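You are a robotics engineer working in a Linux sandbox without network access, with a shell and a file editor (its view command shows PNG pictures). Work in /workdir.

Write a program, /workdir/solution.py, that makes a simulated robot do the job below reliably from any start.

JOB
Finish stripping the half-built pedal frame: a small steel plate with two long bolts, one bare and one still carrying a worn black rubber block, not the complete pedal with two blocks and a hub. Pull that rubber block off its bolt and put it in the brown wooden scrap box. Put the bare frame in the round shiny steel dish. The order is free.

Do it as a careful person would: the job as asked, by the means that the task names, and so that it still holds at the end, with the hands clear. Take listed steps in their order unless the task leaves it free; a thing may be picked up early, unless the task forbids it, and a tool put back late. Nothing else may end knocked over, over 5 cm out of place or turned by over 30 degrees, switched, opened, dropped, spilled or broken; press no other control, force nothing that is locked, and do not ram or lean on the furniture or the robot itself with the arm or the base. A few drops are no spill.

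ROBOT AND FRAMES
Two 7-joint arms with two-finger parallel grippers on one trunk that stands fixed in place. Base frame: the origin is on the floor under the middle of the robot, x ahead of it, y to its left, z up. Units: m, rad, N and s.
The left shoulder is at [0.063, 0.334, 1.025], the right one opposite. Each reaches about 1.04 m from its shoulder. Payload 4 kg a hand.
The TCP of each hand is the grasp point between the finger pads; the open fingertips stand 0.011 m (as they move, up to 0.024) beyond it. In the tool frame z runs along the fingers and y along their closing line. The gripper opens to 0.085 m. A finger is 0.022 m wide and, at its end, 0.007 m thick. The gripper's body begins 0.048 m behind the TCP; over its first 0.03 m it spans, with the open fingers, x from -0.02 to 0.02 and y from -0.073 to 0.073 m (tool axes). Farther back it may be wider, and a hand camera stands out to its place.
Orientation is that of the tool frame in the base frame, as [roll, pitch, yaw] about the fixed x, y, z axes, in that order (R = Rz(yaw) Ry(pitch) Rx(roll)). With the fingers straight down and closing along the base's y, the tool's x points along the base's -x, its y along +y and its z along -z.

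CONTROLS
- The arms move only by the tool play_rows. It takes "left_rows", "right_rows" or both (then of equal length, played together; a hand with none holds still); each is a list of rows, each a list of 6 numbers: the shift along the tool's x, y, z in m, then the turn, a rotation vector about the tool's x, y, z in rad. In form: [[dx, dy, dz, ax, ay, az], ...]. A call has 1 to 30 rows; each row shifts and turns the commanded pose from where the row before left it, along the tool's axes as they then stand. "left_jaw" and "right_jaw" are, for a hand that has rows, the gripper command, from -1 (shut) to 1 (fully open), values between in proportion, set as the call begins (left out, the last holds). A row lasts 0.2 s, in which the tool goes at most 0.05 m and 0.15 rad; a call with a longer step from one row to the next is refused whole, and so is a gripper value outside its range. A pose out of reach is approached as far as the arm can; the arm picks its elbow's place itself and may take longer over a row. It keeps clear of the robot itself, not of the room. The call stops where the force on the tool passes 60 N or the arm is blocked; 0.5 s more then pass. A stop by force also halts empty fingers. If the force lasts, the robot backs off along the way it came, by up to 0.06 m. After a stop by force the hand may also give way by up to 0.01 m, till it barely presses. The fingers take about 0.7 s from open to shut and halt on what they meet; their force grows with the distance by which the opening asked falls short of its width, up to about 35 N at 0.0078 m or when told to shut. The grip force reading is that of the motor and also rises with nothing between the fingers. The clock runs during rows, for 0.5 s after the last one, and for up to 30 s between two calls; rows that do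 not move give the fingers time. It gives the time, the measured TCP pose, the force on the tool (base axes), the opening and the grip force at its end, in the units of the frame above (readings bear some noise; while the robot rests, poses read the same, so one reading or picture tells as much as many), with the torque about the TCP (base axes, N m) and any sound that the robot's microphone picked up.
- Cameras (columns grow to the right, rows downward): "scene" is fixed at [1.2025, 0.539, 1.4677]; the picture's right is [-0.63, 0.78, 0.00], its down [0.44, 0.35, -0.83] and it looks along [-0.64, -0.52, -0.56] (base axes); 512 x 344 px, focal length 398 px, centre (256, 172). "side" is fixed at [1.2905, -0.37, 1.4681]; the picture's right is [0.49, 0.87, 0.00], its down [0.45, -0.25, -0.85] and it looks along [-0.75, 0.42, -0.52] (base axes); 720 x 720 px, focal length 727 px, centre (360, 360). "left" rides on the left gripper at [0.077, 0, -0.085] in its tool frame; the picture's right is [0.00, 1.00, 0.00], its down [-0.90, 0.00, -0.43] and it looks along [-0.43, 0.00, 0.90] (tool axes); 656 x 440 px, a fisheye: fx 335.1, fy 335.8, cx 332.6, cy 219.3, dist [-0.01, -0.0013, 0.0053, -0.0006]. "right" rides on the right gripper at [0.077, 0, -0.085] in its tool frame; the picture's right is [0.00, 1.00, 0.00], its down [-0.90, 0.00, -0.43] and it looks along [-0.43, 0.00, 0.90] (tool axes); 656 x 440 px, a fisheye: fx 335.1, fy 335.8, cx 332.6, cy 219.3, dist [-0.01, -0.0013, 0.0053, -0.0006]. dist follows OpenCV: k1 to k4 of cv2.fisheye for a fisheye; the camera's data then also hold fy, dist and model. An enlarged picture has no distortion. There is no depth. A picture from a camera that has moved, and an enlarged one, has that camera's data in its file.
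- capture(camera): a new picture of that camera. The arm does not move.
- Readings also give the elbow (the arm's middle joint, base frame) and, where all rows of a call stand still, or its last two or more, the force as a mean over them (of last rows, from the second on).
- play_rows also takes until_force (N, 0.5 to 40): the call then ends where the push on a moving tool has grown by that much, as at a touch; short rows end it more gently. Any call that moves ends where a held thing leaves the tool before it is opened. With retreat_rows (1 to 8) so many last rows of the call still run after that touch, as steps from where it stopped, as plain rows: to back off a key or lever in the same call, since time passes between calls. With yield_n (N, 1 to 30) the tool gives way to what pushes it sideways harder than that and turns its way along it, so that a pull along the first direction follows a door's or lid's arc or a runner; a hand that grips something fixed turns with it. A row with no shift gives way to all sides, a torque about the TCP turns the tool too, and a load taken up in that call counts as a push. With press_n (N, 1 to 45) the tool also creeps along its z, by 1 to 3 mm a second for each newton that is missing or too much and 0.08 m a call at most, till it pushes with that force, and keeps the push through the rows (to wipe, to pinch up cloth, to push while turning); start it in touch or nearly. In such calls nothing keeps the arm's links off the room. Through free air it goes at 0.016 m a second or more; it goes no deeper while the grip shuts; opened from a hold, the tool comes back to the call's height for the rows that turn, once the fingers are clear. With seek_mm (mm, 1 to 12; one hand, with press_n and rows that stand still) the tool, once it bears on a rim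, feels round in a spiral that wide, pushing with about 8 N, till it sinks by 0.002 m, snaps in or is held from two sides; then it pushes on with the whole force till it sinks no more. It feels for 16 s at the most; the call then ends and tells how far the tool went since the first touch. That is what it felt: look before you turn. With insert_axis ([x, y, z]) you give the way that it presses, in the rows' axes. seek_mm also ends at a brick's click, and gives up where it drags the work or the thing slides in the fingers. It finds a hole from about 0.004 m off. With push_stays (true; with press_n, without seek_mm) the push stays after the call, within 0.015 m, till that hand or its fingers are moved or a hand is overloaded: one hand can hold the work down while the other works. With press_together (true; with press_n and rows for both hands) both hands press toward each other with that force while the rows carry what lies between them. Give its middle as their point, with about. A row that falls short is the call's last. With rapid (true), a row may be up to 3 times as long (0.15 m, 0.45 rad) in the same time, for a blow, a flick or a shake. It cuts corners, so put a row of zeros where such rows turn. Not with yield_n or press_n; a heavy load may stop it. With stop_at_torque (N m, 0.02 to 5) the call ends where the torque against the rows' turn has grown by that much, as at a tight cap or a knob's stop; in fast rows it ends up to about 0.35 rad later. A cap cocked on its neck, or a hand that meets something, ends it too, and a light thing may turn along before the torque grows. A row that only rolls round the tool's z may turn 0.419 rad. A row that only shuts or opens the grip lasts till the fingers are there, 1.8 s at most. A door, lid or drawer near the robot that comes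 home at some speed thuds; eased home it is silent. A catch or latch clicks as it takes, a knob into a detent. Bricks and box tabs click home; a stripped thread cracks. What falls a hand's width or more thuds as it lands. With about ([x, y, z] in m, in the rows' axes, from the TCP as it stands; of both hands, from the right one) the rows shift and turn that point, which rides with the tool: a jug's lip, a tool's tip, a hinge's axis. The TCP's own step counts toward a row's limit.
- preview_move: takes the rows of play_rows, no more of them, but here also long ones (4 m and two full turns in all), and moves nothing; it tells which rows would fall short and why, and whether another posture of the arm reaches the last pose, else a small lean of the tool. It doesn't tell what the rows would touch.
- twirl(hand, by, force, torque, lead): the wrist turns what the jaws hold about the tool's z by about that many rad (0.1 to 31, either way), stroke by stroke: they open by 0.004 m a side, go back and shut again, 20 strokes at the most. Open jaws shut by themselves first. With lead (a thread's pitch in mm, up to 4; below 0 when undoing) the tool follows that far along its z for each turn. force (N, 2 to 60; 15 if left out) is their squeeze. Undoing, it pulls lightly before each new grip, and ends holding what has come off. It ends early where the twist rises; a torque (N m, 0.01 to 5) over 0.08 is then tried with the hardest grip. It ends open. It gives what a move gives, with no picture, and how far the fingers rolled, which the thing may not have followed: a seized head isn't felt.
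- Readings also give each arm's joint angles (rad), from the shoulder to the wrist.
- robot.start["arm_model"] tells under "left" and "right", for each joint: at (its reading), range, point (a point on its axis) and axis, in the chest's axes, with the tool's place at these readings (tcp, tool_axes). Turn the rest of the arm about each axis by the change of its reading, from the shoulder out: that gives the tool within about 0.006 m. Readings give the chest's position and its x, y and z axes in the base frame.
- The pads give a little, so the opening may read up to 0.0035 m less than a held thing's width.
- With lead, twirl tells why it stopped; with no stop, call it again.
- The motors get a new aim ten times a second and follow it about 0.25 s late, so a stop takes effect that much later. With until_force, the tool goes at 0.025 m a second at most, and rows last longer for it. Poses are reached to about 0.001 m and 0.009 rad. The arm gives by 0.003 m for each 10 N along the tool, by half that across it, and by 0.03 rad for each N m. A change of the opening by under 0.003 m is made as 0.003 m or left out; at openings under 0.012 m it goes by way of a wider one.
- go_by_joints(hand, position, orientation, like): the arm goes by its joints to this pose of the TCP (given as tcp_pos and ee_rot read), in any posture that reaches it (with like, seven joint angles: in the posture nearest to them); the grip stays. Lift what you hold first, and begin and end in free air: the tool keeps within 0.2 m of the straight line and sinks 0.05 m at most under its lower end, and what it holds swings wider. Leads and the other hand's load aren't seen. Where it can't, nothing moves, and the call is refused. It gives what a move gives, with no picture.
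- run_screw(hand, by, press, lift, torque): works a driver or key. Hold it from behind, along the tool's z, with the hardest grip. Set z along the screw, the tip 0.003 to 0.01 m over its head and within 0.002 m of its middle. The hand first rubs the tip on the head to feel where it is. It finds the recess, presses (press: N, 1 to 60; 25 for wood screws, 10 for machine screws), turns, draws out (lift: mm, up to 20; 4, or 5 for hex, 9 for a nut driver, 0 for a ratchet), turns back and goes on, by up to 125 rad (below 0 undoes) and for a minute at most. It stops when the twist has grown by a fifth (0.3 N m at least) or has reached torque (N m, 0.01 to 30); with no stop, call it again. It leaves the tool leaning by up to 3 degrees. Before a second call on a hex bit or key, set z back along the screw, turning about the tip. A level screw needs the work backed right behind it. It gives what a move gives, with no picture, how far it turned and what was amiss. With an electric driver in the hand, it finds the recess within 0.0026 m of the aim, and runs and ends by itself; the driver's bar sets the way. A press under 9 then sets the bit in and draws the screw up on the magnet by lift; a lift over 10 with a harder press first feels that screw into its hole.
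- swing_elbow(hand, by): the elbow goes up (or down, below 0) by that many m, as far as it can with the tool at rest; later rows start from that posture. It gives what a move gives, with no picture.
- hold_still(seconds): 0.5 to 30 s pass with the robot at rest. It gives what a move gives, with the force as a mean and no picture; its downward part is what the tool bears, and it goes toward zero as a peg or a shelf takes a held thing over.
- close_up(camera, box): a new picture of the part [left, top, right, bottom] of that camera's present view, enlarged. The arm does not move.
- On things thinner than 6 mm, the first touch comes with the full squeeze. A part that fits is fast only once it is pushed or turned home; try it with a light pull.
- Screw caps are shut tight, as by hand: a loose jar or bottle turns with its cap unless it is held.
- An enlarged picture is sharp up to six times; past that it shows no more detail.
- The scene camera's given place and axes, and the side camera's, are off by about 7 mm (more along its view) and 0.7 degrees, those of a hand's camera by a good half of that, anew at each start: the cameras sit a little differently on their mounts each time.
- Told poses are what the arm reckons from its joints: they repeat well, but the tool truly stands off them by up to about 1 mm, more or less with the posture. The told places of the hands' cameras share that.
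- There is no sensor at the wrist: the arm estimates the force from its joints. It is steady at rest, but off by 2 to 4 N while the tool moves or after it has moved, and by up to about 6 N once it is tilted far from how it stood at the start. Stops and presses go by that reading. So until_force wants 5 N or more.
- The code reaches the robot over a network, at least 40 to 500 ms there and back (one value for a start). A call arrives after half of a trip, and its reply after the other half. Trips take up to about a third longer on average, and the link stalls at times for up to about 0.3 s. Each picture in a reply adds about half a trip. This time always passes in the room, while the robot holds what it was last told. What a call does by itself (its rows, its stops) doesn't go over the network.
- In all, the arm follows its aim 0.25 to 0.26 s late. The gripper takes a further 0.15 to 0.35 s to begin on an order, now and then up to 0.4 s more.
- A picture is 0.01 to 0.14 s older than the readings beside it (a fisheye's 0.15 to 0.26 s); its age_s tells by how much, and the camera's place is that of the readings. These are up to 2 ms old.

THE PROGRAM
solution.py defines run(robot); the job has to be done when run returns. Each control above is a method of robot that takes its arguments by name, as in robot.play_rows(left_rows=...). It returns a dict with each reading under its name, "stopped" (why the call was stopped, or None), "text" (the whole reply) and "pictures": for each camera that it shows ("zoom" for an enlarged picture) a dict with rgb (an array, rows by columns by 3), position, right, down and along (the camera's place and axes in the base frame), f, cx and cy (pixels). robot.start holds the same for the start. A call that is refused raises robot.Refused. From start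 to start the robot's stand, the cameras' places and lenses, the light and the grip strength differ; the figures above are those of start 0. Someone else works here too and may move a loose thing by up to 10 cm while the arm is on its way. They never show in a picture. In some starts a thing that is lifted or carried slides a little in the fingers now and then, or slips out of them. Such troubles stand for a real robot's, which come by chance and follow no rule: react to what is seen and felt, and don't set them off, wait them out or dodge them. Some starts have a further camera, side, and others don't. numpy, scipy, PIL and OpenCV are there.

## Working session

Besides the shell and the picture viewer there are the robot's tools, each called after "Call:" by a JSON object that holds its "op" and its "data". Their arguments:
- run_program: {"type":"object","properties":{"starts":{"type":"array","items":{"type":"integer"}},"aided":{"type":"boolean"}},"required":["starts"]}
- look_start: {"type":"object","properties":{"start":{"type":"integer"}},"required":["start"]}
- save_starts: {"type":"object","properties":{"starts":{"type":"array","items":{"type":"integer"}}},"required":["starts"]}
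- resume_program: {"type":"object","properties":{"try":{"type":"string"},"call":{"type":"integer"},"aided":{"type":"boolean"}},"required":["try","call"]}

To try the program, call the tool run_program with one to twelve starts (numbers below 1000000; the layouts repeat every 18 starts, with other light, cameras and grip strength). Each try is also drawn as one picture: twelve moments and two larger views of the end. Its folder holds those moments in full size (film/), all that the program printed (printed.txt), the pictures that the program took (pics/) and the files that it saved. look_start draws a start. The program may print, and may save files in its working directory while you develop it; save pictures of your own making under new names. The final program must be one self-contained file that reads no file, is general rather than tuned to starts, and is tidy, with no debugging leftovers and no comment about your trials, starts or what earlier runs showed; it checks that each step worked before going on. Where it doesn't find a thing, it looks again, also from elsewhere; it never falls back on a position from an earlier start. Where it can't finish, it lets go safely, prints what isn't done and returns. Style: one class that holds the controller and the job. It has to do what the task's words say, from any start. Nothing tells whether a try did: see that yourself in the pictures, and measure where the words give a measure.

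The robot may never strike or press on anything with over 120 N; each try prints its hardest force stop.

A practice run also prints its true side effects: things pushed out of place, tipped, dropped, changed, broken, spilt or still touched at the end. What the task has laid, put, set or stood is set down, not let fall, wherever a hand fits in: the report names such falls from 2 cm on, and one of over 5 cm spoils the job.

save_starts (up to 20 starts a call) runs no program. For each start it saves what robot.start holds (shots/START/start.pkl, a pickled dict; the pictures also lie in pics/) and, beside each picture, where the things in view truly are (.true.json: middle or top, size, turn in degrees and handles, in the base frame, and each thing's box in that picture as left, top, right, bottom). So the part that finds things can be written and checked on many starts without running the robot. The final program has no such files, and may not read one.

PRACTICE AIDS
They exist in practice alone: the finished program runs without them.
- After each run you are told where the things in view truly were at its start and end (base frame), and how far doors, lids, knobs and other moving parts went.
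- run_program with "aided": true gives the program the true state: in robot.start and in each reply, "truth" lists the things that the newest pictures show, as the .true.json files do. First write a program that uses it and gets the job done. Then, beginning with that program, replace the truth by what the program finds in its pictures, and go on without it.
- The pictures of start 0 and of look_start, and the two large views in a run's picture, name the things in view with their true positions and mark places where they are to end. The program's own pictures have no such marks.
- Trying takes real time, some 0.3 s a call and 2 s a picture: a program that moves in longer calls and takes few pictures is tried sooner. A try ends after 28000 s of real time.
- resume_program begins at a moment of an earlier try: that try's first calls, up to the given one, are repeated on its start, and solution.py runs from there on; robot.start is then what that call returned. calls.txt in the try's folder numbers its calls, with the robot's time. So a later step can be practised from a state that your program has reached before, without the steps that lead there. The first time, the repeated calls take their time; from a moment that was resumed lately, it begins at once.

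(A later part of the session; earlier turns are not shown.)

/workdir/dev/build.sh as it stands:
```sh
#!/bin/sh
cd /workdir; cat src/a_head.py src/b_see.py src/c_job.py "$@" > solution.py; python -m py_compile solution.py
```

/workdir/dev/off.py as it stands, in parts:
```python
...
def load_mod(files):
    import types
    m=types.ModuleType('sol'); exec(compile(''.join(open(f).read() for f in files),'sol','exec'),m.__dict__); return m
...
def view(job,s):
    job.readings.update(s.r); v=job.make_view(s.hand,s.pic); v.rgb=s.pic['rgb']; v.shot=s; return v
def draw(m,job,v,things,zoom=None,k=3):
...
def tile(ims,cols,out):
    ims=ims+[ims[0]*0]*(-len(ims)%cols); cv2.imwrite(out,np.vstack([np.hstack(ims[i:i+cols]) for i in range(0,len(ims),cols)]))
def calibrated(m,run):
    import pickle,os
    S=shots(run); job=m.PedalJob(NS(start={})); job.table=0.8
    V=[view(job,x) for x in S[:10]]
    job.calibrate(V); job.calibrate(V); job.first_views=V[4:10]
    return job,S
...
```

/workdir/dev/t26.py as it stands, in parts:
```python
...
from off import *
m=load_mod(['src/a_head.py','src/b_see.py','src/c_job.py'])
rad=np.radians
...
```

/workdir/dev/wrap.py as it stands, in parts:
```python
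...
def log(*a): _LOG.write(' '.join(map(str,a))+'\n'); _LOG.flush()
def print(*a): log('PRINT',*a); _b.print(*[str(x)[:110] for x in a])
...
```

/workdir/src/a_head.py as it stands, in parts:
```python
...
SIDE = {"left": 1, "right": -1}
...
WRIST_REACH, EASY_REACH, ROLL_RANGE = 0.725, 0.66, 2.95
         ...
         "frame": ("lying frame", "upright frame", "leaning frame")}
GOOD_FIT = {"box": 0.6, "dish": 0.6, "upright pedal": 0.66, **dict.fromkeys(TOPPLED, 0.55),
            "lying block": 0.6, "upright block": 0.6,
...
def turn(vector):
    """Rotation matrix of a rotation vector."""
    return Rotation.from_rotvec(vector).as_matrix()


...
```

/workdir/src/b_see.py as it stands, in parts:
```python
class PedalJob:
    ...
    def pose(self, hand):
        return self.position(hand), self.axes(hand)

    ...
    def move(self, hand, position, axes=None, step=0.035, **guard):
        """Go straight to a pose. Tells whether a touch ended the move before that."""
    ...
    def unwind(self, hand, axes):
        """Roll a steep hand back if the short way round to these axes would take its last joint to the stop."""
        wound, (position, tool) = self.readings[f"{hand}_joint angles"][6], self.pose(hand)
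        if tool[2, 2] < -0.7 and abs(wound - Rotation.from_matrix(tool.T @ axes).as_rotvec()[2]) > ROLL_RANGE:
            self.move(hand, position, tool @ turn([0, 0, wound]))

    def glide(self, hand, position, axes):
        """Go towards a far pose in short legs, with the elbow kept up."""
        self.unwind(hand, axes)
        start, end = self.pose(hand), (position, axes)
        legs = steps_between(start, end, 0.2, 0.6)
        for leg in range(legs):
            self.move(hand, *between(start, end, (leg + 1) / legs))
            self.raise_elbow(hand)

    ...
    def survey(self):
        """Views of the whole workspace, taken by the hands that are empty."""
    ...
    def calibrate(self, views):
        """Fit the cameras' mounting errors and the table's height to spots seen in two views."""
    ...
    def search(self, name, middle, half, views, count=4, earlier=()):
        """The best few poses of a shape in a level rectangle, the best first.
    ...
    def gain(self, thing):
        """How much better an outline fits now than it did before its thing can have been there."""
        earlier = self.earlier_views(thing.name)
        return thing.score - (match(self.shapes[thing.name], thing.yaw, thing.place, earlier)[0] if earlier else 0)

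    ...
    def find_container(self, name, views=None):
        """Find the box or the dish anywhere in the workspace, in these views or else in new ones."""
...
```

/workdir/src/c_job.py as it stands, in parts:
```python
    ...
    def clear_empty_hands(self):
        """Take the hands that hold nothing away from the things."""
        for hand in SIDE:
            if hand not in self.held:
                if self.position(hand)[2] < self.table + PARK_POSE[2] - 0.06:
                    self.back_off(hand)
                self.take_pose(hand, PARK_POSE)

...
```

```bash
cd /workdir && python - <<'EOF'
p='src/b_see.py'; s=open(p).read()
old=s[s.index('        wound, (position, tool) ='):s.index('    def glide(')]
new='''        wound, (position, tool) = SIDE[hand] * self.readings[f"{hand}_joint angles"][6], self.pose(hand)
        if tool[2, 2] < -0.7 and abs(wound + Rotation.from_matrix(tool.T @ axes).as_rotvec()[2]) > ROLL_RANGE:
            self.move(hand, position, tool @ turn([0, 0, -wound]))

'''
s=s.replace(old,new); open(p,'w').write(s)
EOF
for s in 1 2 3 4; do echo "== $s"; grep -v "spread\|find_cont\|container_st" runs/033_start$s/log.txt | cut -c1-215 | sed -n 9,34p; done
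```

```text
== 1
62 UNWIND right [-1.567, 0.702, -1.852, 1.871, -2.419, -0.82, 3.06] [-1.632, 0.579, -1.758, 1.873, -2.653, -0.724, 0.218]
76 195s inspect right pedal -> <pedal on its left [0.6525 0.0236 0.8009] 1 s=0.70> pedal[0.614, 0.023, 0.812] -88/90 rubbe[0.656, 0.047, 0.812] -88/90
78 JOINTS right [0.447, 0.745, -0.358, 0.754, 0.295, 1.602, 2.475]
84 213s approach right pedal -> None [180.  95.]<pedal on its left [0.6529 0.0234 0.8009] 1 s=0.68>pedal[0.614, 0.023, 0.812] -88/90 rubbe[0.656, 0.047, 0.812] -88/90
88 222s touch_down right -> None [0.6651 0.0473 0.8234] F=[0.4, 0.6, -0.9] az=-179 z=[ 0.0888  0.0053 -0.996 ]
90 224s grip right -> None w=0.022 F=37.8
93 UNWIND right [0.538, 1.134, -0.314, 0.281, 0.337, 1.663, 2.543] [0.56, 1.129, -0.108, 0.271, 0.141, 1.667, 0.037]
104 264s touch_down right -> None [0.6491 0.0243 0.8302] F=[1.0, 1.0, -0.9] az=0 z=[ 0.0859  0.0036 -0.9963]
117 286s inspect right pedal -> <pedal on its left [0.6654 0.0455 0.8009] -179 s=0.65> pedal[0.705, 0.049, 0.812] 91/90 rubbe[0.663, 0.026, 0.812] 91/90
119 JOINTS right [0.656, 0.62, -0.052, 1.079, 0.41, 1.059, 2.327]
125 312s approach right pedal -> None [  0. 120.]<pedal on its left [0.665  0.0455 0.8009] -179 s=0.61>pedal[0.705, 0.049, 0.812] 91/90 rubbe[0.663, 0.026, 0.812] 91/90
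129 320s touch_down right -> None [0.6446 0.0218 0.8247] F=[1.0, 0.8, -1.2] az=-180 z=[ 0.4986  0.0049 -0.8668]
131 323s grip right -> None w=0.022 F=37.3
134 UNWIND right [0.651, 0.695, -0.051, 1.299, 0.499, 0.789, 2.175] [0.944, 0.723, 0.49, 1.312, -0.03, 0.735, 0.361]
145 363s touch_down right -> None [0.6522 0.0714 0.8638] F=[-0.3, 0.0, -1.9] az=0 z=[ 0.8684  0.0019 -0.4958]
157 381s inspect right pedal -> <upright pedal [0.6674 0.0479 0.8009] 91 s=0.95> pedal[0.667, 0.049, 0.803] -90/0 rubbe[0.667, 0.072, 0.845] -90/0
159 JOINTS right [0.976, 0.649, 0.099, 1.585, -1.485, -0.787, 0.981]
165 407s approach right pedal -> None [-90.  20.]<upright pedal [0.667  0.0476 0.8009] 90 s=0.91>pedal[0.667, 0.049, 0.803] -90/0 rubbe[0.667, 0.072, 0.845] -90/0
166 409s grip right -> None w=0.022 F=37.5
178 430s look_at_hold -> None [0.6915 0.0623 1.0135] pedal[0.694, 0.065, 1.014] -113/90 rubbe[0.653, 0.059, 0.991] -112/90
181 436s grip left -> None w=0.0019 F=31.8
188 449s pull_apart -> None 
202 480s touch_down right -> None [ 0.6683 -0.3598  0.8589] F=[1.2, 0.9, -1.6] az=90 z=[-0.0014 -0.1741 -0.9847]
222 519s touch_down left -> None [0.6748 0.3338 0.8398] F=[0.0, 0.4, 0.2] az=-0 z=[-0.002   0.0006 -1.    ]
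239 545s frame_is_in_dish -> True pedal[0.67, 0.337, 0.826] 0/96 rubbe[0.668, -0.375, 0.837] 0/90
PRINT Done: the block is in the scrap box and the frame is in the dish.
== 2
63 UNWIND right [-1.567, 0.707, -1.854, 1.871, -2.417, -0.82, 3.061] [-1.628, 0.579, -1.756, 1.869, -2.656, -0.726, 0.213]
77 176s inspect right pedal -> <pedal on its left [ 0.6393 -0.0073  0.8001] -25 s=0.67> pedal[0.605, 0.009, 0.812] -115/90 rubbe[0.653, 0.013, 0.812] -115/90
79 JOINTS right [0.468, 0.728, -0.202, 0.764, 0.211, 1.618, 2.1]
85 191s approach right pedal -> None [180.  95.]<pedal on its left [ 0.6392 -0.0073  0.8001] -25 s=0.62>pedal[0.605, 0.009, 0.812] -115/90 rubbe[0.653, 0.013, 0.812] -115/90
89 199s touch_down right -> None [0.6604 0.0081 0.8242] F=[2.5, 0.1, 0.9] az=155 z=[ 0.0775 -0.0347 -0.9964]
91 202s grip right -> None w=0.022 F=39.9
107 236s touch_down right -> None [0.6981 0.0273 0.8351] F=[3.6, 0.1, 0.8] az=0 z=[ 0.2571  0.0004 -0.9664]
121 256s inspect right pedal -> <pedal on its left [0.7187 0.047  0.8001] -179 s=0.74> pedal[0.757, 0.049, 0.812] 91/90 rubbe[0.715, 0.025, 0.812] 91/90
123 JOINTS right [0.628, 0.712, 0.005, 0.906, 0.323, 1.103, 2.45]
129 273s approach right pedal -> None [  0. 120.]<pedal on its left [0.719  0.0473 0.8001] -179 s=0.70>pedal[0.757, 0.049, 0.812] 91/90 rubbe[0.715, 0.025, 0.812] 91/90
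133 279s touch_down right -> None [0.6985 0.0244 0.8257] F=[3.2, -0.4, 1.1] az=-179 z=[ 0.5002  0.0124 -0.8658]
135 282s grip right -> None w=0.022 F=40.0
138 UNWIND right [0.62, 0.792, -0.009, 1.107, 0.398, 0.84, 2.33] [0.883, 0.831, 0.548, 1.117, -0.164, 0.813, 0.339]
149 319s touch_down right -> None [0.7011 0.0723 0.8628] F=[5.1, -0.5, 1.0] az=-0 z=[ 0.8659 -0.0062 -0.5002]
162 341s inspect right pedal -> <upright pedal [0.7156 0.0492 0.8001] 90 s=0.87> pedal[0.716, 0.049, 0.803] -90/0 rubbe[0.716, 0.072, 0.845] -90/0
164 JOINTS right [0.934, 0.712, 0.159, 1.463, -1.525, -0.691, 1.054]
170 358s approach right pedal -> None [-90.  20.]<upright pedal [0.7152 0.0487 0.8001] 90 s=0.87>pedal[0.716, 0.049, 0.803] -90/0 rubbe[0.716, 0.072, 0.845] -90/0
171 360s grip right -> None w=0.022 F=40.2
183 380s look_at_hold -> None [0.7399 0.071  1.0136] pedal[0.74, 0.068, 1.013] -99/90 rubbe[0.698, 0.063, 0.989] -97/90
186 386s grip left -> None w=0.002 F=33.5
192 397s pull_apart -> None 
207 430s touch_down right -> None [ 0.717  -0.3568  0.857 ] F=[3.0, 0.0, -1.4] az=90 z=[-0.0049 -0.1771 -0.9842]
227 464s touch_down left -> None [0.7253 0.3348 0.8437] F=[3.2, -0.4, 2.6] az=0 z=[ 0.     -0.0006 -1.    ]
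244 487s frame_is_in_dish -> True pedal[0.721, 0.334, 0.826] 0/96 rubbe[0.716, -0.369, 0.838] 1/88
PRINT Done: the block is in the scrap box and the frame is in the dish.
== 3
65 UNWIND right [-1.564, 0.705, -1.857, 1.866, -2.416, -0.827, 3.061] [-1.637, 0.559, -1.747, 1.866, -2.688, -0.723, 0.243]
83 JOINTS right [0.304, 0.506, 0.33, 1.497, 2.03, -1.026, -1.497]
86 196s inspect right pedal -> None pedal[0.658, 0.02, 0.812] -71/90 rubbe[0.69, 0.056, 0.812] -71/90
121 280s inspect right pedal -> <pedal on its left [0.6969 0.0324 0.8009] 19 s=0.58> pedal[0.658, 0.02, 0.812] -71/90 rubbe[0.69, 0.056, 0.812] -71/90
121 280s find_anywhere right pedal -> <pedal on its left [0.6969 0.0324 0.8009] 19 s=0.58> 
123 JOINTS right [0.424, 0.745, -0.382, 0.787, 0.347, 1.395, 2.773]
127 approach RAISED the pedal on its left is not where it was
PRINT Setback: the pedal on its left is not where it was
146 332s inspect right pedal -> None pedal[0.658, 0.02, 0.812] -71/90 rubbe[0.69, 0.056, 0.812] -71/90
181 412s inspect right pedal -> <pedal on its left [0.6947 0.0344 0.8009] 19 s=0.55> pedal[0.658, 0.02, 0.812] -71/90 rubbe[0.69, 0.056, 0.812] -71/90
181 412s find_anywhere right pedal -> <pedal on its left [0.6947 0.0344 0.8009] 19 s=0.55> 
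183 JOINTS right [0.436, 0.745, -0.367, 0.787, 0.34, 1.398, 2.773]
189 429s approach right pedal -> None [180. 105.]<pedal on its left [0.691  0.0334 0.8009] 19 s=0.53>pedal[0.658, 0.02, 0.812] -71/90 rubbe[0.69, 0.056, 0.812] -71/90
193 436s touch_down right -> None [0.694  0.0587 0.8248] F=[-0.1, -0.3, -0.8] az=-162 z=[ 0.2462  0.0804 -0.9659]
195 438s grip right -> None w=0.022 F=35.7
198 UNWIND right [0.478, 1.012, -0.36, 0.593, 0.386, 1.319, 2.782] [0.59, 0.986, 0.052, 0.607, 0.019, 1.293, 0.117]
208 469s touch_down right -> None [0.7043 0.0728 0.8409] F=[-1.1, -0.6, -2.2] az=15 z=[ 0.2499  0.0681 -0.9659]
221 486s inspect right pedal -> <pedal on its left [0.7182 0.1009 0.8009] -162 s=0.63> pedal[0.756, 0.113, 0.812] 108/90 rubbe[0.723, 0.078, 0.812] 108/90
223 JOINTS right [0.485, 0.747, -0.333, 0.876, 0.463, 1.079, 2.651]
229 502s approach right pedal -> None [  0. 120.]<pedal on its left [0.7185 0.1014 0.8009] -162 s=0.58>pedal[0.756, 0.113, 0.812] 108/90 rubbe[0.723, 0.078, 0.812] 108/90
233 510s touch_down right -> None [0.7056 0.0732 0.8251] F=[-0.9, -0.2, -0.7] az=-162 z=[ 0.4778  0.1485 -0.8658]
235 512s grip right -> None w=0.022 F=35.5
238 UNWIND right [0.478, 0.859, -0.328, 1.021, 0.559, 0.845, 2.536] [0.724, 0.833, 0.236, 1.042, -0.03, 0.773, 0.325]
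249 548s touch_down right -> None [0.7022 0.1221 0.8632] F=[-0.3, -0.5, -3.2] az=-0 z=[ 0.8659 -0.001  -0.5002]
262 568s inspect right pedal -> <upright pedal [0.7153 0.0958 0.8009] 89 s=0.76> pedal[0.718, 0.098, 0.803] -90/0 rubbe[0.718, 0.121, 0.845] -90/0
264 JOINTS right [0.894, 0.796, -0.021, 1.285, -1.587, -0.852, 1.192]
== 4
68 UNWIND right [-1.567, 0.709, -1.864, 1.871, -2.405, -0.831, 3.049] [-1.637, 0.564, -1.759, 1.871, -2.669, -0.723, 0.234]
84 JOINTS right [0.241, 0.506, 0.318, 1.494, 2.044, -1.068, -1.466]
87 207s inspect right pedal -> <pedal on its left [0.6993 0.0069 0.8005] 46 s=0.65> pedal[0.672, -0.018, 0.812] -45/90 rubbe[0.685, 0.028, 0.812] -45/90
89 JOINTS right [0.658, 0.719, 0.445, 0.833, -0.403, 1.405, -2.672]
95 230s approach right pedal -> None [180. 105.]<pedal on its left [0.7009 0.009  0.8005] 46 s=0.57>pedal[0.672, -0.018, 0.812] -45/90 rubbe[0.685, 0.028, 0.812] -45/90
99 238s touch_down right -> None [0.6923 0.0332 0.8252] F=[1.2, -0.5, 1.2] az=-134 z=[ 0.1806  0.1857 -0.9659]
101 240s grip right -> None w=0.0221 F=41.5
117 274s touch_down right -> None [0.6508 0.0281 0.8362] F=[0.1, -0.1, 0.5] az=0 z=[ 0.0839 -0.0004 -0.9965]
130 291s inspect right pedal -> <pedal on its left [0.675  0.0505 0.8005] -179 s=0.70> pedal[0.714, 0.053, 0.812] 90/90 rubbe[0.672, 0.03, 0.812] 90/90
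132 JOINTS right [0.665, 0.642, -0.03, 1.037, 0.384, 1.066, 2.349]
138 315s approach right pedal -> None [  0. 120.]<pedal on its left [0.6752 0.051  0.8005] -180 s=0.66>pedal[0.714, 0.053, 0.812] 90/90 rubbe[0.672, 0.03, 0.812] 90/90
142 322s touch_down right -> None [0.6539 0.0288 0.8258] F=[-0.2, 0.2, 0.5] az=-180 z=[ 0.5012  0.0074 -0.8653]
144 325s grip right -> None w=0.0221 F=42.0
147 UNWIND right [0.663, 0.719, -0.028, 1.253, 0.473, 0.799, 2.197] [0.942, 0.75, 0.506, 1.265, -0.059, 0.75, 0.349]
158 362s touch_down right -> None [0.6524 0.0733 0.8639] F=[-0.6, 2.1, 3.6] az=0 z=[ 0.8659 -0.0005 -0.5002]
170 377s inspect right pedal -> <upright pedal [0.6674 0.0495 0.8005] 91 s=0.85> pedal[0.667, 0.05, 0.803] -90/0 rubbe[0.667, 0.073, 0.845] -90/0
172 JOINTS right [0.974, 0.649, 0.098, 1.587, -1.478, -0.782, 0.981]
178 402s approach right pedal -> None [-90.  20.]<upright pedal [0.6674 0.0496 0.8005] 91 s=0.84>pedal[0.667, 0.05, 0.803] -90/0 rubbe[0.667, 0.073, 0.845] -90/0
179 403s grip right -> None w=0.0221 F=41.6
191 422s look_at_hold -> None [0.6939 0.0667 1.0121] pedal[0.694, 0.066, 1.013] -44/90 rubbe[0.652, 0.061, 0.99] -43/90
194 428s grip left -> None w=0.0019 F=34.6
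200 438s pull_apart -> None 
215 471s touch_down right -> None [ 0.6679 -0.3611  0.8556] F=[1.2, -1.8, 0.6] az=90 z=[-0.003  -0.1751 -0.9845]
235 504s touch_down left -> None [0.6756 0.3341 0.8404] F=[-0.2, 0.4, -0.3] az=0 z=[-0.      0.0016 -1.    ]
252 526s frame_is_in_dish -> True pedal[0.672, 0.337, 0.826] 0/96 rubbe[0.667, -0.371, 0.837] 2/89
PRINT Done: the block is in the scrap box and the frame is in the dish.
```

View /workdir/runs/033_start3/film.png

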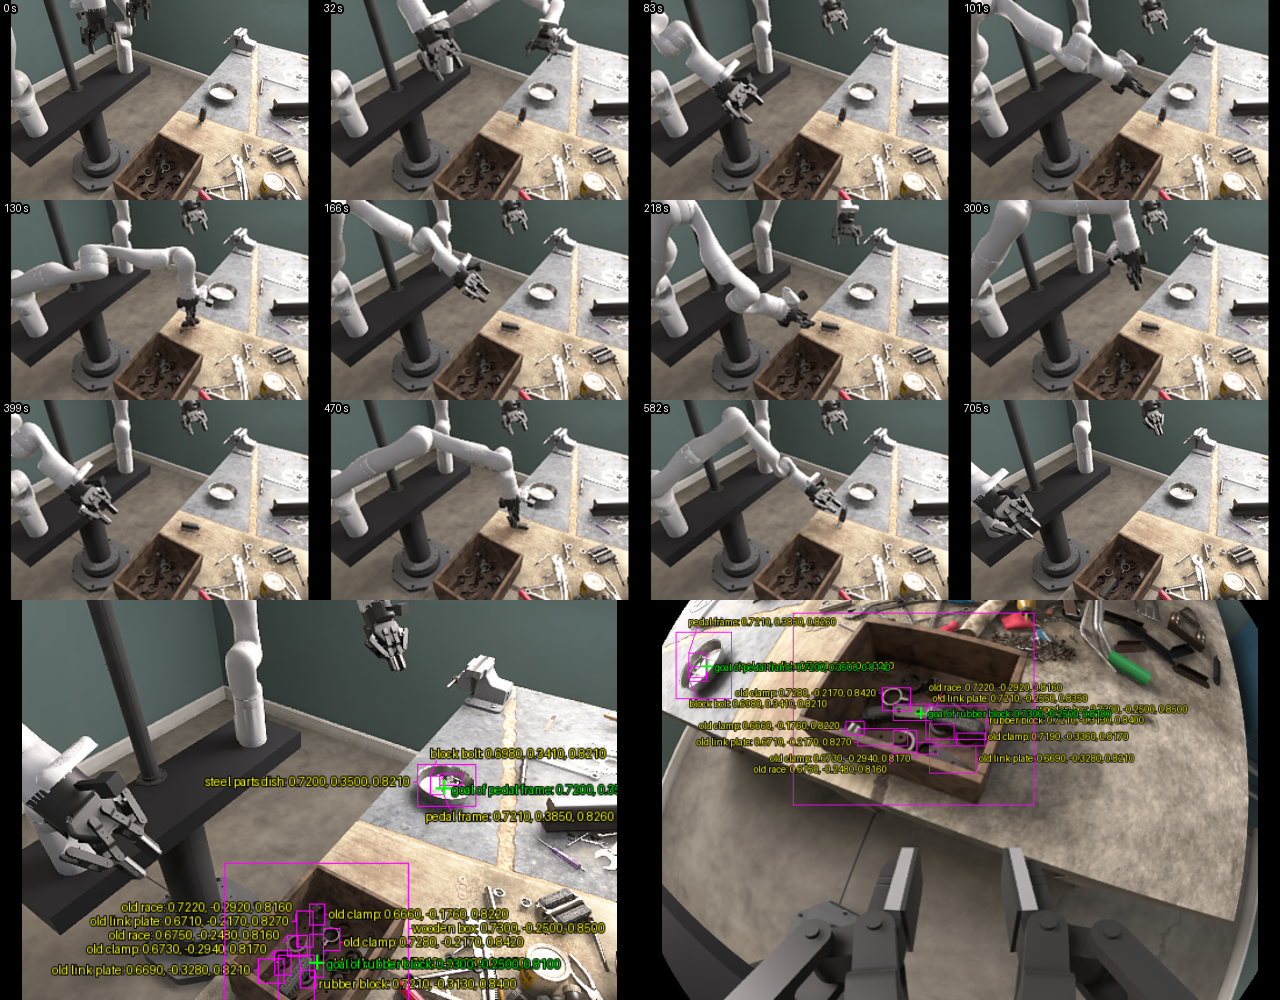

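```bash
cd /workdir && cat > dev/t27.py <<'EOF'
import sys; sys.path.insert(0,'dev')
from off import *
m=load_mod(['src/a_head.py','src/b_see.py','src/c_job.py'])
run=sys.argv[1]
job,S=calibrated(m,run)
V=job.first_views
job.find_container('box',V); job.find_container('dish',V)
print([(i,int(x.f.split('/')[-1][:3]),x.hand[0]) for i,x in enumerate(S)])
ims=[]
for pair in eval(sys.argv[2]):
    vs=[view(job,S[i]) for i in pair]
    t=vs[-1].shot.truth.get('rubber block') or vs[0].shot.truth.get('rubber block')
    for place in ([*t['centre'][:2],job.table],[0.80,-0.03,job.table]):
      for half in (0.045,0.13):
        fits=[job.search(n,np.array(place),(half,half),vs)[0] for n in m.TOPPLED]
        print(pair,np.round(place,3),half,[(f.name[13:],round(float(f.score),2),round(float(job.gain(f)),2),np.round(f.place[:2],3).tolist(),round(np.degrees(f.yaw))) for f in fits],flush=True)
        if half==0.045 and place[0]!=0.8: b=max(fits,key=lambda f:f.score); ims+=[draw(m,job,v,[b],zoom=260) for v in vs]
tile(ims,4,'/tmp/a.png')
EOF
python dev/t27.py runs/033_start3 "[]" 2>&1 | head -3
```

```text
[(0, 0, 'l'), (1, 0, 'r'), (2, 7, 'l'), (3, 8, 'r'), (4, 11, 'l'), (5, 14, 'l'), (6, 19, 'l'), (7, 24, 'r'), (8, 27, 'r'), (9, 32, 'r'), (10, 42, 'r'), (11, 49, 'r'), (12, 57, 'r'), (13, 93, 'r'), (14, 107, 'r'), (15, 111, 'l'), (16, 114, 'l'), (17, 118, 'l'), (18, 126, 'r'), (19, 129, 'r'), (20, 133, 'r'), (21, 141, 'r'), (22, 146, 'r'), (23, 154, 'r'), (24, 168, 'r'), (25, 174, 'r'), (26, 178, 'l'), (27, 181, 'l'), (28, 185, 'l'), (29, 192, 'r'), (30, 195, 'r'), (31, 198, 'r'), (32, 206, 'r'), (33, 212, 'r'), (34, 219, 'r'), (35, 249, 'r'), (36, 255, 'r'), (37, 262, 'r'), (38, 293, 'r'), (39, 299, 'r'), (40, 305, 'r'), (41, 321, 'l'), (42, 335, 'r'), (43, 352, 'r'), (44, 357, 'l'),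 (45, 379, 'l'), (46, 384, 'l')]
Traceback (most recent call last):
  File "/workdir/dev/t27.py", line 18, in <module>
```

```bash
cd /workdir && python dev/t27.py runs/033_start3 "[(13,14),(21,22),(23,24),(31,32)]" 2>&1 | tail -n +2 | cut -c1-260
```

```text
(13, 14) [0.69  0.056 0.801] 0.045 [('block', 0.34, 0.33, [0.682, 0.033], 21), ('left', 0.5, 0.52, [0.697, 0.032], 19), ('right', 0.38, 0.39, [0.706, 0.035], -161)]
(13, 14) [0.69  0.056 0.801] 0.13 [('block', 0.33, 0.3, [0.698, 0.038], 20), ('left', 0.5, 0.53, [0.697, 0.032], 18), ('right', 0.38, 0.39, [0.705, 0.035], -161)]
(13, 14) [ 0.8   -0.03   0.801] 0.045 [('block', 0.26, 0.28, [0.825, -0.083], 81), ('left', 0.3, 0.17, [0.841, -0.034], 71), ('right', 0.29, 0.16, [0.846, -0.019], -107)]
(13, 14) [ 0.8   -0.03   0.801] 0.13 [('block', 0.37, 0.28, [0.844, -0.088], 75), ('left', 0.5, 0.52, [0.697, 0.032], 19), ('right', 0.38, 0.39, [0.705, 0.035], -161)]
(21, 22) [0.69  0.056 0.801] 0.045 [('block', 0.38, 0.38, [0.684, 0.032], 21), ('left', 0.58, 0.61, [0.697, 0.032], 19), ('right', 0.45, 0.46, [0.704, 0.035], -160)]
(21, 22) [0.69  0.056 0.801] 0.13 [('block', 0.41, 0.39, [0.692, -0.007], 19), ('left', 0.6, 0.63, [0.694, 0.032], 19), ('right', 0.45, 0.46, [0.704, 0.035], -160)]
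(21, 22) [ 0.8   -0.03   0.801] 0.045 [('block', 0.29, 0.35, [0.824, -0.083], 79), ('left', 0.29, 0.05, [0.846, -0.037], 72), ('right', 0.26, 0.13, [0.846, -0.025], -101)]
(21, 22) [ 0.8   -0.03   0.801] 0.13 [('block', 0.4, 0.2, [0.783, -0.133], 0), ('left', 0.6, 0.62, [0.694, 0.032], 19), ('right', 0.45, 0.46, [0.704, 0.035], -160)]
(23, 24) [0.69  0.056 0.801] 0.045 [('block', 0.41, 0.43, [0.691, 0.055], 19), ('left', 0.57, 0.6, [0.691, 0.031], 19), ('right', 0.41, 0.4, [0.701, 0.035], -160)]
(23, 24) [0.69  0.056 0.801] 0.13 [('block', 0.41, 0.27, [0.62, 0.097], 7), ('left', 0.58, 0.6, [0.691, 0.031], 19), ('right', 0.5, 0.2, [0.619, 0.106], 0)]
(23, 24) [ 0.8   -0.03   0.801] 0.045 [('block', 0.28, 0.28, [0.815, -0.015], -105), ('left', 0.22, 0.24, [0.824, -0.081], 70), ('right', 0.3, 0.23, [0.838, -0.013], -107)]
(23, 24) [ 0.8   -0.03   0.801] 0.13 [('block', 0.41, 0.43, [0.691, 0.055], 19), ('left', 0.57, 0.6, [0.691, 0.031], 19), ('right', 0.41, 0.4, [0.701, 0.035], -160)]
(31, 32) [0.69  0.056 0.801] 0.045 [('block', 0.39, 0.39, [0.681, 0.032], 20), ('left', 0.48, 0.5, [0.692, 0.036], 16), ('right', 0.45, 0.46, [0.69, 0.061], 20)]
(31, 32) [0.69  0.056 0.801] 0.13 [('block', 0.36, 0.37, [0.692, 0.056], 25), ('left', 0.49, 0.51, [0.691, 0.034], 18), ('right', 0.41, 0.2, [0.618, 0.096], -1)]
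(31, 32) [ 0.8   -0.03   0.801] 0.045 [('block', 0.22, 0.24, [0.805, -0.044], 71), ('left', 0.23, 0.08, [0.828, -0.076], 178), ('right', 0.21, 0.1, [0.841, -0.035], 179)]
(31, 32) [ 0.8   -0.03   0.801] 0.13 [('block', 0.43, 0.35, [0.842, -0.087], 67), ('left', 0.48, 0.51, [0.696, 0.037], 16), ('right', 0.44, 0.46, [0.69, 0.061], 20)]
```

View /tmp/a.png

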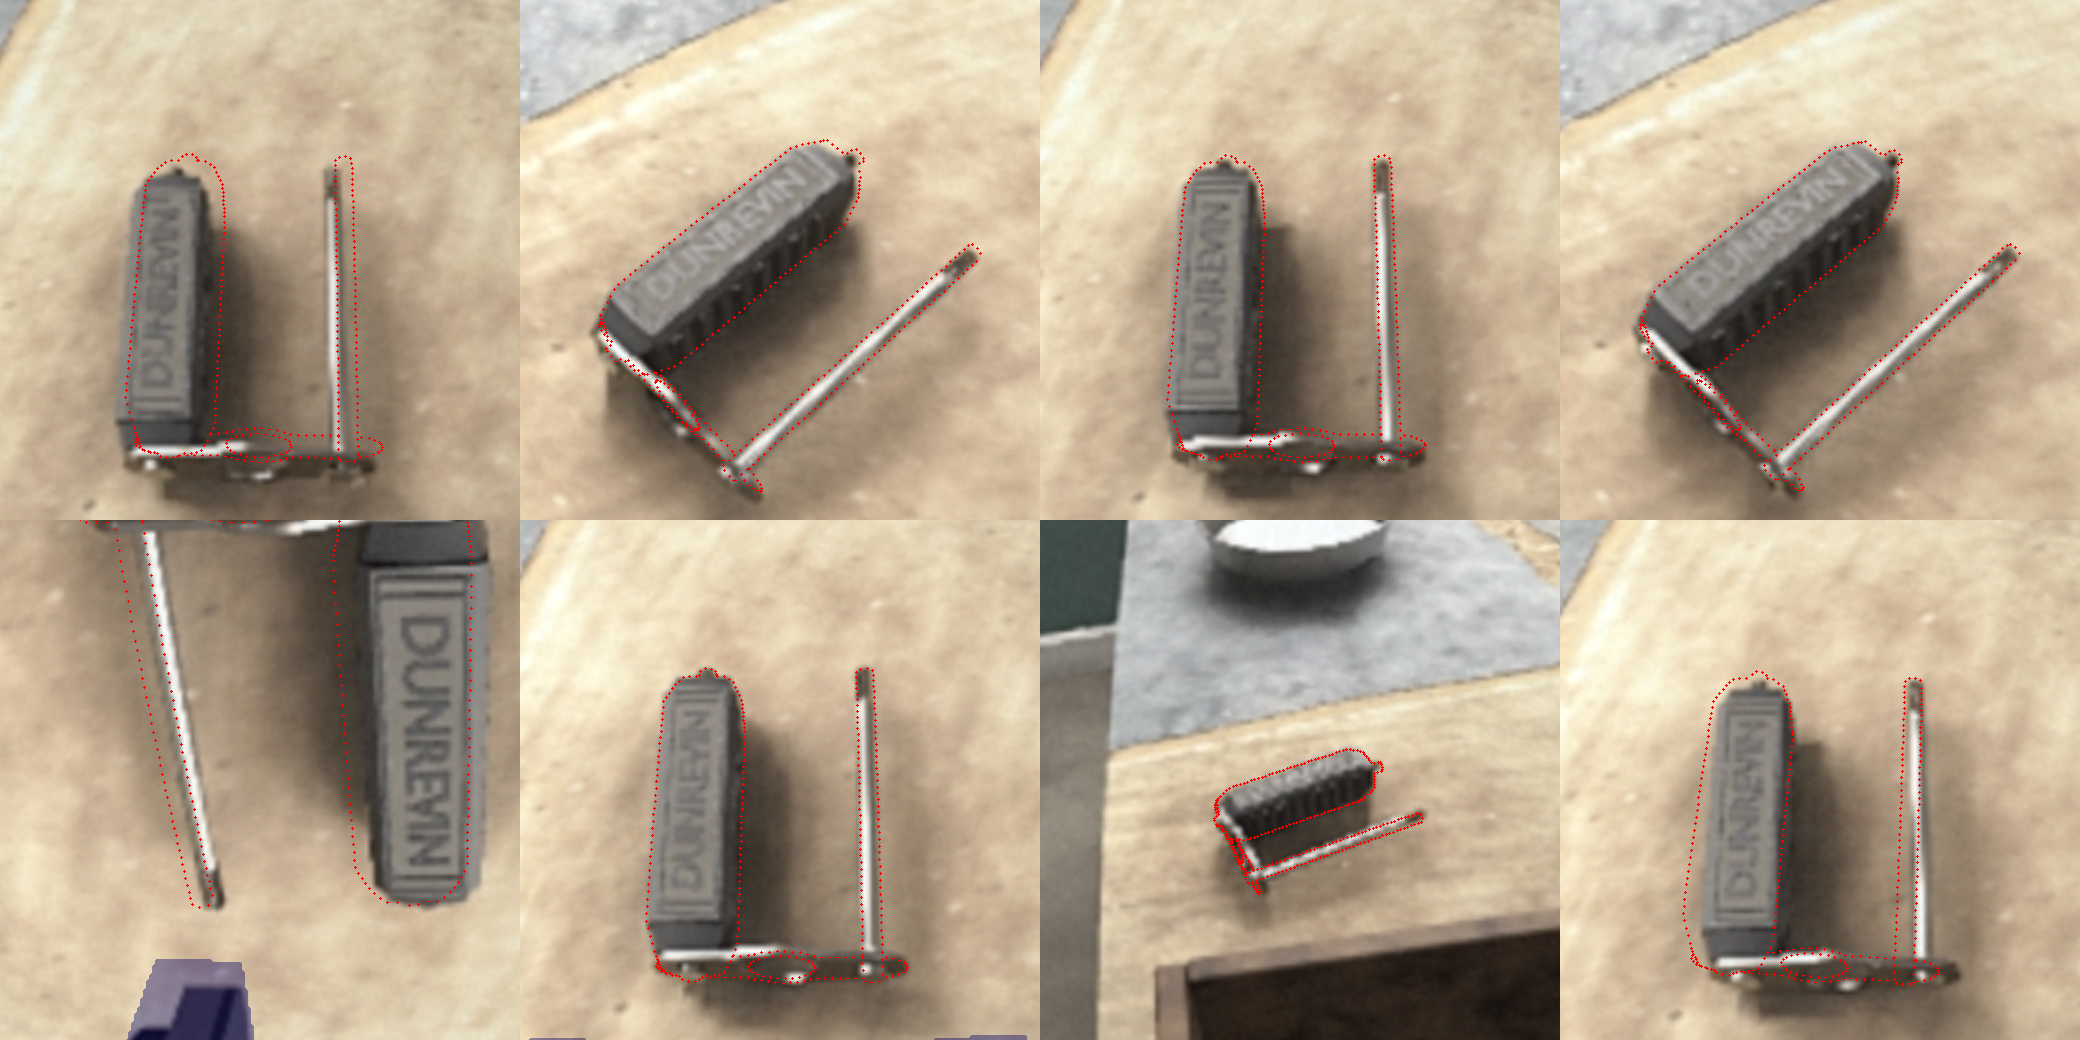

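```bash
cd /workdir && sed -i 's/dict.fromkeys(TOPPLED, 0.55)/dict.fromkeys(TOPPLED, 0.48)/' src/a_head.py && python - <<'EOF'
import pickle,json
s=pickle.load(open('/workdir/shots/22/start.pkl','rb'))
keep={k:s[k] for k in ('arm_model','chest axes','chest position')}
open('/workdir/dev/res.py','w').write('''
_KEEP=%r
class Res(Dev):
    def get_bearings(s):
        for k,v in _KEEP.items(): s.robot.start.setdefault(k,v)
        s.table=0.8
        s.clear_empty_hands()
        views=s.survey()
        for _ in range(2): s.calibrate(views)
        s.find_container("box",views); s.find_container("dish",views)
        s.bench=np.array([0.665,0.05,s.table])
        s.things['block']=SimpleNamespace(name='lying block',place=np.array([0.69,0.05,s.table]),yaw=0.0)
        del s.to_do['pedal'],s.to_do['frame']
def run(robot):
    try: Res(robot).run()
    except Exception: log(_tb.format_exc()); raise
'''%json.loads(json.dumps(keep,default=lambda a:a.tolist())))
EOF
dev/build.sh dev/wrap.py dev/res.py
```

```text
(no output)
```

Call:
{"op": "resume_program", "data": {"try": "031_start22", "call": 104, "aided": true}}

```text
start 22: the program ran to its end; ended at 484 s after 148 calls; force stops 0; side effects: none; picture: runs/034_start22/film.png
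truly, at the start (base frame, m): rubber block middle [0.665, 0.073, 0.845], turned -90.0 degrees; wooden box top [0.68, -0.3, 0.81], turned -90.0 degrees; pedal frame middle [0.665, 0.05, 0.803], turned -90.0 degrees; parts dish top [0.67, 0.3, 0.814], turned -90.0 degrees; steel parts dish middle [0.67, 0.3, 0.821], turned -90.0 degrees
truly, at the end (base frame, m): block bolt middle [0.647, 0.292, 0.821], turned 0.0 degrees; rubber block middle [0.675, -0.307, 0.851], turned -128.0 degrees; wooden box top [0.68, -0.3, 0.81], turned -90.0 degrees; pedal frame middle [0.67, 0.336, 0.826], turned 0.0 degrees; parts dish top [0.67, 0.3, 0.814], turned -90.0 degrees; old link plate middle [0.619, -0.378, 0.821], turned -101.0 degrees; old clamp middle [0.623, -0.344, 0.817], turned -78.0 degrees; old race middle [0.625, -0.298, 0.816], turned -86.0 degrees; old link plate middle [0.621, -0.267, 0.827], turned -70.0 degrees; old clamp middle [0.669, -0.387, 0.817], turned -94.0 degrees; old link plate middle [0.671, -0.306, 0.834], turned -69.0 degrees; wooden box middle [0.68, -0.3, 0.85], turned -90.0 degrees; old race middle [0.672, -0.342, 0.816], turned -102.0 degrees; old clamp middle [0.678, -0.267, 0.842], turned -86.0 degrees; steel parts dish middle [0.67, 0.3, 0.821], turned -90.0 degrees; old clamp middle [0.616, -0.226, 0.822], turned -100.0 degrees
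truly, parts that move: water pump pliers handle turns from -30 (shut) to 1 (open) degrees: 0 at the start, 0 to 0 on the way, 0 at the end
Setback: the right hand felt nothing firm below it
Done: the block is in the scrap box and the frame is in the dish.
```

```bash
cd /workdir && cut -c1-230 runs/034_start22/log.txt; awk '$1>=105' runs/034_start22/moves.txt | cut -c1-170
```

```text
18 JOINTS right [0.524, 0.122, 0.073, 1.637, 0.332, 0.848, -0.6]
28 242s find_container box -> None 0.8023 <box [ 0.6778 -0.3008  0.8023] 90 s=0.93>
28 242s find_container dish -> None 0.8023 <dish [0.6708 0.2967 0.8023] 0 s=0.93>
39 281s inspect right block -> <lying block [0.8007 0.0319 0.8023] 103 s=0.92> pedal[0.67, 0.336, 0.826] 0/96 rubbe[0.804, 0.034, 0.811] -149/90
43 JOINTS left [-0.051, 0.855, -0.48, 0.815, -0.316, 1.206, 1.194]
49 301s approach left block -> None [180.  48.]<lying block [0.8016 0.0328 0.8023] 102 s=0.71>pedal[0.67, 0.336, 0.826] 0/96 rubbe[0.804, 0.034, 0.811] -149/90
53 307s touch_down left -> None [0.799  0.0439 0.8255] F=[-0.2, -0.4, 1.3] az=-78 z=[ 0.1376 -0.6548 -0.7431]
55 310s grip left -> None w=0.0229 F=39.7
68 340s touch_down left -> None [0.6534 0.049  0.8293] F=[-0.2, -1.2, 2.1] az=-0 z=[ 0.6728 -0.0023 -0.7398]
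85 368s inspect right block -> <lying block [0.664  0.0473 0.8023] 0 s=0.82> pedal[0.67, 0.336, 0.826] 0/96 rubbe[0.665, 0.049, 0.811] -92/90
87 JOINTS right [0.454, 0.74, -0.349, 0.757, 0.29, 1.602, -0.689]
93 386s approach right block -> None [ 0. 85.]<lying block [0.6644 0.0472 0.8023] -0 s=0.72>pedal[0.67, 0.336, 0.826] 0/96 rubbe[0.749, 0.036, 0.811] 54/90
94 touch_down RAISED the right hand felt nothing firm below it
PRINT Setback: the right hand felt nothing firm below it
110 416s inspect right block -> <lying block [0.7465 0.0346 0.8023] -1 s=0.85> pedal[0.67, 0.336, 0.826] 0/96 rubbe[0.749, 0.036, 0.811] 54/90
112 JOINTS right [0.449, 0.754, -0.311, 0.778, 0.428, 1.363, -0.693]
118 433s approach right block -> None [ 0. 70.]<lying block [0.7483 0.0352 0.8023] -0 s=0.69>pedal[0.67, 0.336, 0.826] 0/96 rubbe[0.749, 0.036, 0.811] 54/90
122 440s touch_down right -> None [0.7433 0.036  0.8248] F=[2.1, 0.6, 1.7] az=-0 z=[ 0.3438  0.0022 -0.939 ]
124 443s grip right -> None w=0.0229 F=39.5
131 455s container_stands right box -> True <box [ 0.6798 -0.3004  0.8023] 90 s=1.24>pedal[0.67, 0.336, 0.826] 0/96 rubbe[0.677, -0.297, 0.953] -92/105
139 472s touch_down right -> None [ 0.6781 -0.305   0.8758] F=[1.6, -0.1, 0.9] az=90 z=[-0.0063  0.3439 -0.939 ]
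144 478s container_stands right box -> True <box [ 0.6801 -0.3021  0.8023] 90 s=1.20>pedal[0.67, 0.336, 0.826] 0/96 rubbe[0.675, -0.307, 0.851] -128/119
PRINT Done: the block is in the scrap box and the frame is in the dish.
105 406 play_ r [0.551  0.0062 0.9932] q[1.29, 0.42, 0.72, 1.99, 0.25, 0.02, -0.62] e[0.1161, -0.163, 1.407] F[-0.4, 0.8, 1.4] w0.0424
106 408 play_ r [ 0.5833 -0.0277  0.9919] q[-0.08, 0.46, -0.64, 1.94, 0.72, 0.01, -0.36] e[0.2431, -0.3512, 1.403] F[-0.1, -0.2, 1.0] w0.0424
107 410 play_ r [ 0.6138 -0.0618  0.9933] q[-0.58, 1.01, -1.41, 1.67, 0.83, 0.56, 0.26] e[0.3511, -0.532, 1.253] F[-0.2, 1.0, 0.8] w0.0424
108 414 swing r [ 0.6136 -0.0613  0.9924] q[-0.05, 0.54, -0.27, 1.69, -0.98, 0.65, 1.71] e[0.2751, -0.3461, 1.3859] F[0.9, 0.2, -0.9] w0.0424
109 416 play_ r [ 0.6143 -0.0611  0.9411] q[-0.09, 0.64, -0.34, 1.74, -1.07, 0.55, 1.88] e[0.3072, -0.359, 1.3649] F[1.6, 0.7, 1.1] w0.0424
111 419 play_ r [ 0.6141 -0.0625  1.0633] q[-0.0, 0.45, -0.2, 1.58, -0.86, 0.8, 1.5] e[0.24, -0.3362, 1.4049] F[0.3, 1.1, -0.4] w0.0424
112 427 go_by r [ 0.6686 -0.0128  1.0624] q[0.45, 0.75, -0.31, 0.78, 0.43, 1.36, -0.69] e[0.3209, -0.2109, 1.3331] F[-0.3, -0.6, 0.6] w0.0424
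113 427 play_ r [ 0.6686 -0.0128  1.0626] q[0.45, 0.75, -0.31, 0.78, 0.43, 1.36, -0.69] e[0.3209, -0.2109, 1.3331] F[-0.2, -0.6, 0.7] w0.0424
114 429 play_ r [0.7207 0.035  0.9441] q[0.5, 1.01, -0.3, 0.64, 0.48, 1.25, -0.73] e[0.3741, -0.164, 1.2509] F[2.4, 0.4, 2.9] w0.0424
115 430 play_ r [0.7188 0.0342 0.9073] q[0.5, 1.02, -0.28, 0.74, 0.49, 1.15, -0.77] e[0.3769, -0.165, 1.2469] F[0.7, 1.2, 2.1] w0.0424
117 431 play_ r [0.7295 0.0352 0.8704] q[0.49, 1.07, -0.28, 0.74, 0.49, 1.08, -0.77] e[0.388, -0.163, 1.2279] F[0.9, -0.1, 0.0] w0.0424
118 433 play_ r [0.7432 0.0357 0.8319] q[0.48, 1.14, -0.26, 0.71, 0.49, 1.04, -0.76] e[0.3998, -0.1571, 1.202] F[-0.7, 1.3, 0.5] w0.0424
119 436 play_ r [0.7433 0.0359 0.8243] q[0.49, 1.15, -0.26, 0.71, 0.49, 1.03, -0.76] e[0.402, -0.155, 1.198] F[2.0, -1.0, 2.5] w0.0424
120 437 play_ r [0.743  0.0357 0.8285] q[0.49, 1.14, -0.26, 0.71, 0.49, 1.03, -0.76] e[0.4009, -0.156, 1.2] F[2.1, 0.0, -0.5] w0.0424
121 439 play_ r [0.7433 0.0361 0.8241] q[0.49, 1.15, -0.26, 0.71, 0.49, 1.03, -0.76] e[0.401, -0.1551, 1.1978] F[2.2, 0.5, 2.8] w0.0424
122 440 play_ r [0.7433 0.036  0.8248] q[0.49, 1.15, -0.26, 0.72, 0.49, 1.03, -0.76] e[0.4011, -0.1559, 1.199] F[2.1, 0.6, 1.7] w0.0424
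123 441 play_ r [0.7432 0.036  0.8263] q[0.49, 1.15, -0.26, 0.71, 0.49, 1.03, -0.76] e[0.4011, -0.1559, 1.199] F[2.6, -0.6, 2.0] w0.0424
124 443 play_ r [0.7434 0.036  0.8268] q[0.49, 1.15, -0.26, 0.7, 0.49, 1.05, -0.76] e[0.4012, -0.1539, 1.1971] F[1.8, 0.7, 2.6] w0.0229
125 446 play_ r [0.7434 0.0348 0.9421] q[0.51, 1.08, -0.27, 0.48, 0.44, 1.31, -0.66] e[0.3869, -0.1559, 1.224] F[1.0, -0.7, 0.5] w0.0229
126 447 play_ r [0.7436 0.0346 0.9668] q[0.52, 1.09, -0.26, 0.38, 0.44, 1.4, -0.62] e[0.3861, -0.1509, 1.221] F[1.4, 1.9, 0.6] w0.0229
127 449 play_ r [ 0.7211 -0.0781  0.9659] q[0.04, 0.81, -0.57, 1.11, 0.38, 0.9, -0.04] e[0.3609, -0.324, 1.3191] F[0.2, 0.6, -0.2] w0.0229
128 451 play_ r [ 0.6997 -0.1925  0.9681] q[-0.42, 0.9, -0.93, 1.18, 0.3, 0.99, 0.75] e[0.3541, -0.4691, 1.2919] F[1.8, 0.9, -0.1] w0.0229
129 453 swing r [ 0.6994 -0.1919  0.9682] q[-0.15, 0.74, -0.28, 1.2, -0.33, 1.0, 1.14] e[0.3378, -0.3771, 1.3379] F[-0.1, 1.1, -0.2] w0.0229
130 455 play_ r [ 0.676  -0.3069  0.9673] q[-0.41, 0.93, -0.44, 0.89, -0.26, 1.45, 1.74] e[0.3659, -0.4691, 1.2779] F[1.8, 0.8, 2.0] w0.0229
132 456 play_ r [ 0.6804 -0.3059  0.9675] q[-0.25, 0.87, -0.32, 0.87, -0.1, 1.45, 1.61] e[0.3679, -0.4151, 1.298] F[1.7, -0.4, -0.7] w0.0229
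133 461 play_ r [ 0.6782 -0.3048  0.8959] q[-0.26, 0.91, -0.3, 1.01, -0.12, 1.27, 1.67] e[0.379, -0.419, 1.2842] F[0.9, 0.5, -0.3] w0.0229
134 466 play_ r [ 0.6785 -0.3047  0.8756] q[-0.26, 0.93, -0.3, 1.03, -0.12, 1.23, 1.68] e[0.3839, -0.4222, 1.2769] F[1.2, 1.7, 1.4] w0.0229
136 468 play_ r [ 0.6784 -0.3051  0.8788] q[-0.26, 0.93, -0.3, 1.03, -0.12, 1.23, 1.68] e[0.3841, -0.421, 1.2781] F[1.2, 1.3, -0.1] w0.0229
137 470 play_ r [ 0.6792 -0.305   0.8756] q[-0.26, 0.94, -0.3, 1.03, -0.12, 1.23, 1.69] e[0.3852, -0.4231, 1.2761] F[1.5, 1.6, 1.1] w0.0229
139 472 play_ r [ 0.6781 -0.305   0.8758] q[-0.26, 0.94, -0.3, 1.03, -0.12, 1.24, 1.68] e[0.385, -0.4219, 1.275] F[1.6, -0.1, 0.9] w0.0229
140 473 play_ r [ 0.678  -0.3049  0.8759] q[-0.26, 0.93, -0.3, 1.03, -0.12, 1.23, 1.68] e[0.3851, -0.421, 1.277] F[2.7, 0.4, 1.4] w0.0349
141 475 play_ r [ 0.6788 -0.3289  0.9419] q[-0.28, 0.89, -0.3, 0.9, -0.12, 1.41, 1.67] e[0.3709, -0.4272, 1.2911] F[0.5, -0.3, 2.5] w0.0349
142 476 play_ r [ 0.6787 -0.329   0.9672] q[-0.28, 0.88, -0.3, 0.85, -0.12, 1.48, 1.66] e[0.3681, -0.4241, 1.296] F[1.1, -1.4, 1.7] w0.0349
143 478 play_ r [ 0.6785 -0.3298  0.9668] q[-0.42, 0.95, -0.41, 0.84, -0.27, 1.5, 1.76] e[0.3682, -0.4759, 1.2709] F[0.8, 1.9, 0.4] w0.0349
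145 480 play_ r [ 0.6779 -0.3697  1.0243] q[-0.45, 0.97, -0.41, 0.61, -0.27, 1.72, 1.73] e[0.3691, -0.4848, 1.2661] F[1.1, 0.6, 0.9] w0.0349
146 481 play_ r [ 0.6253 -0.3802  1.0507] q[-0.64, 0.62, -0.41, 1.23, -0.42, 1.28, 1.59] e[0.2511, -0.4801, 1.3691] F[-0.5, 0.5, -0.3] w0.0349
147 482 play_ r [ 0.5732 -0.3895  1.0765] q[-0.76, 0.32, -0.38, 1.62, -0.59, 1.0, 1.44] e[0.1499, -0.423, 1.4251] F[0.0, 0.4, 1.6] w0.0349
148 484 play_ r [ 0.5201 -0.4005  1.1024] q[-0.79, 0.03, -0.32, 1.89, -0.68, 0.82, 1.19] e[0.0639, -0.3421, 1.445] F[0.8, -0.9, 1.9] w0.0349
```

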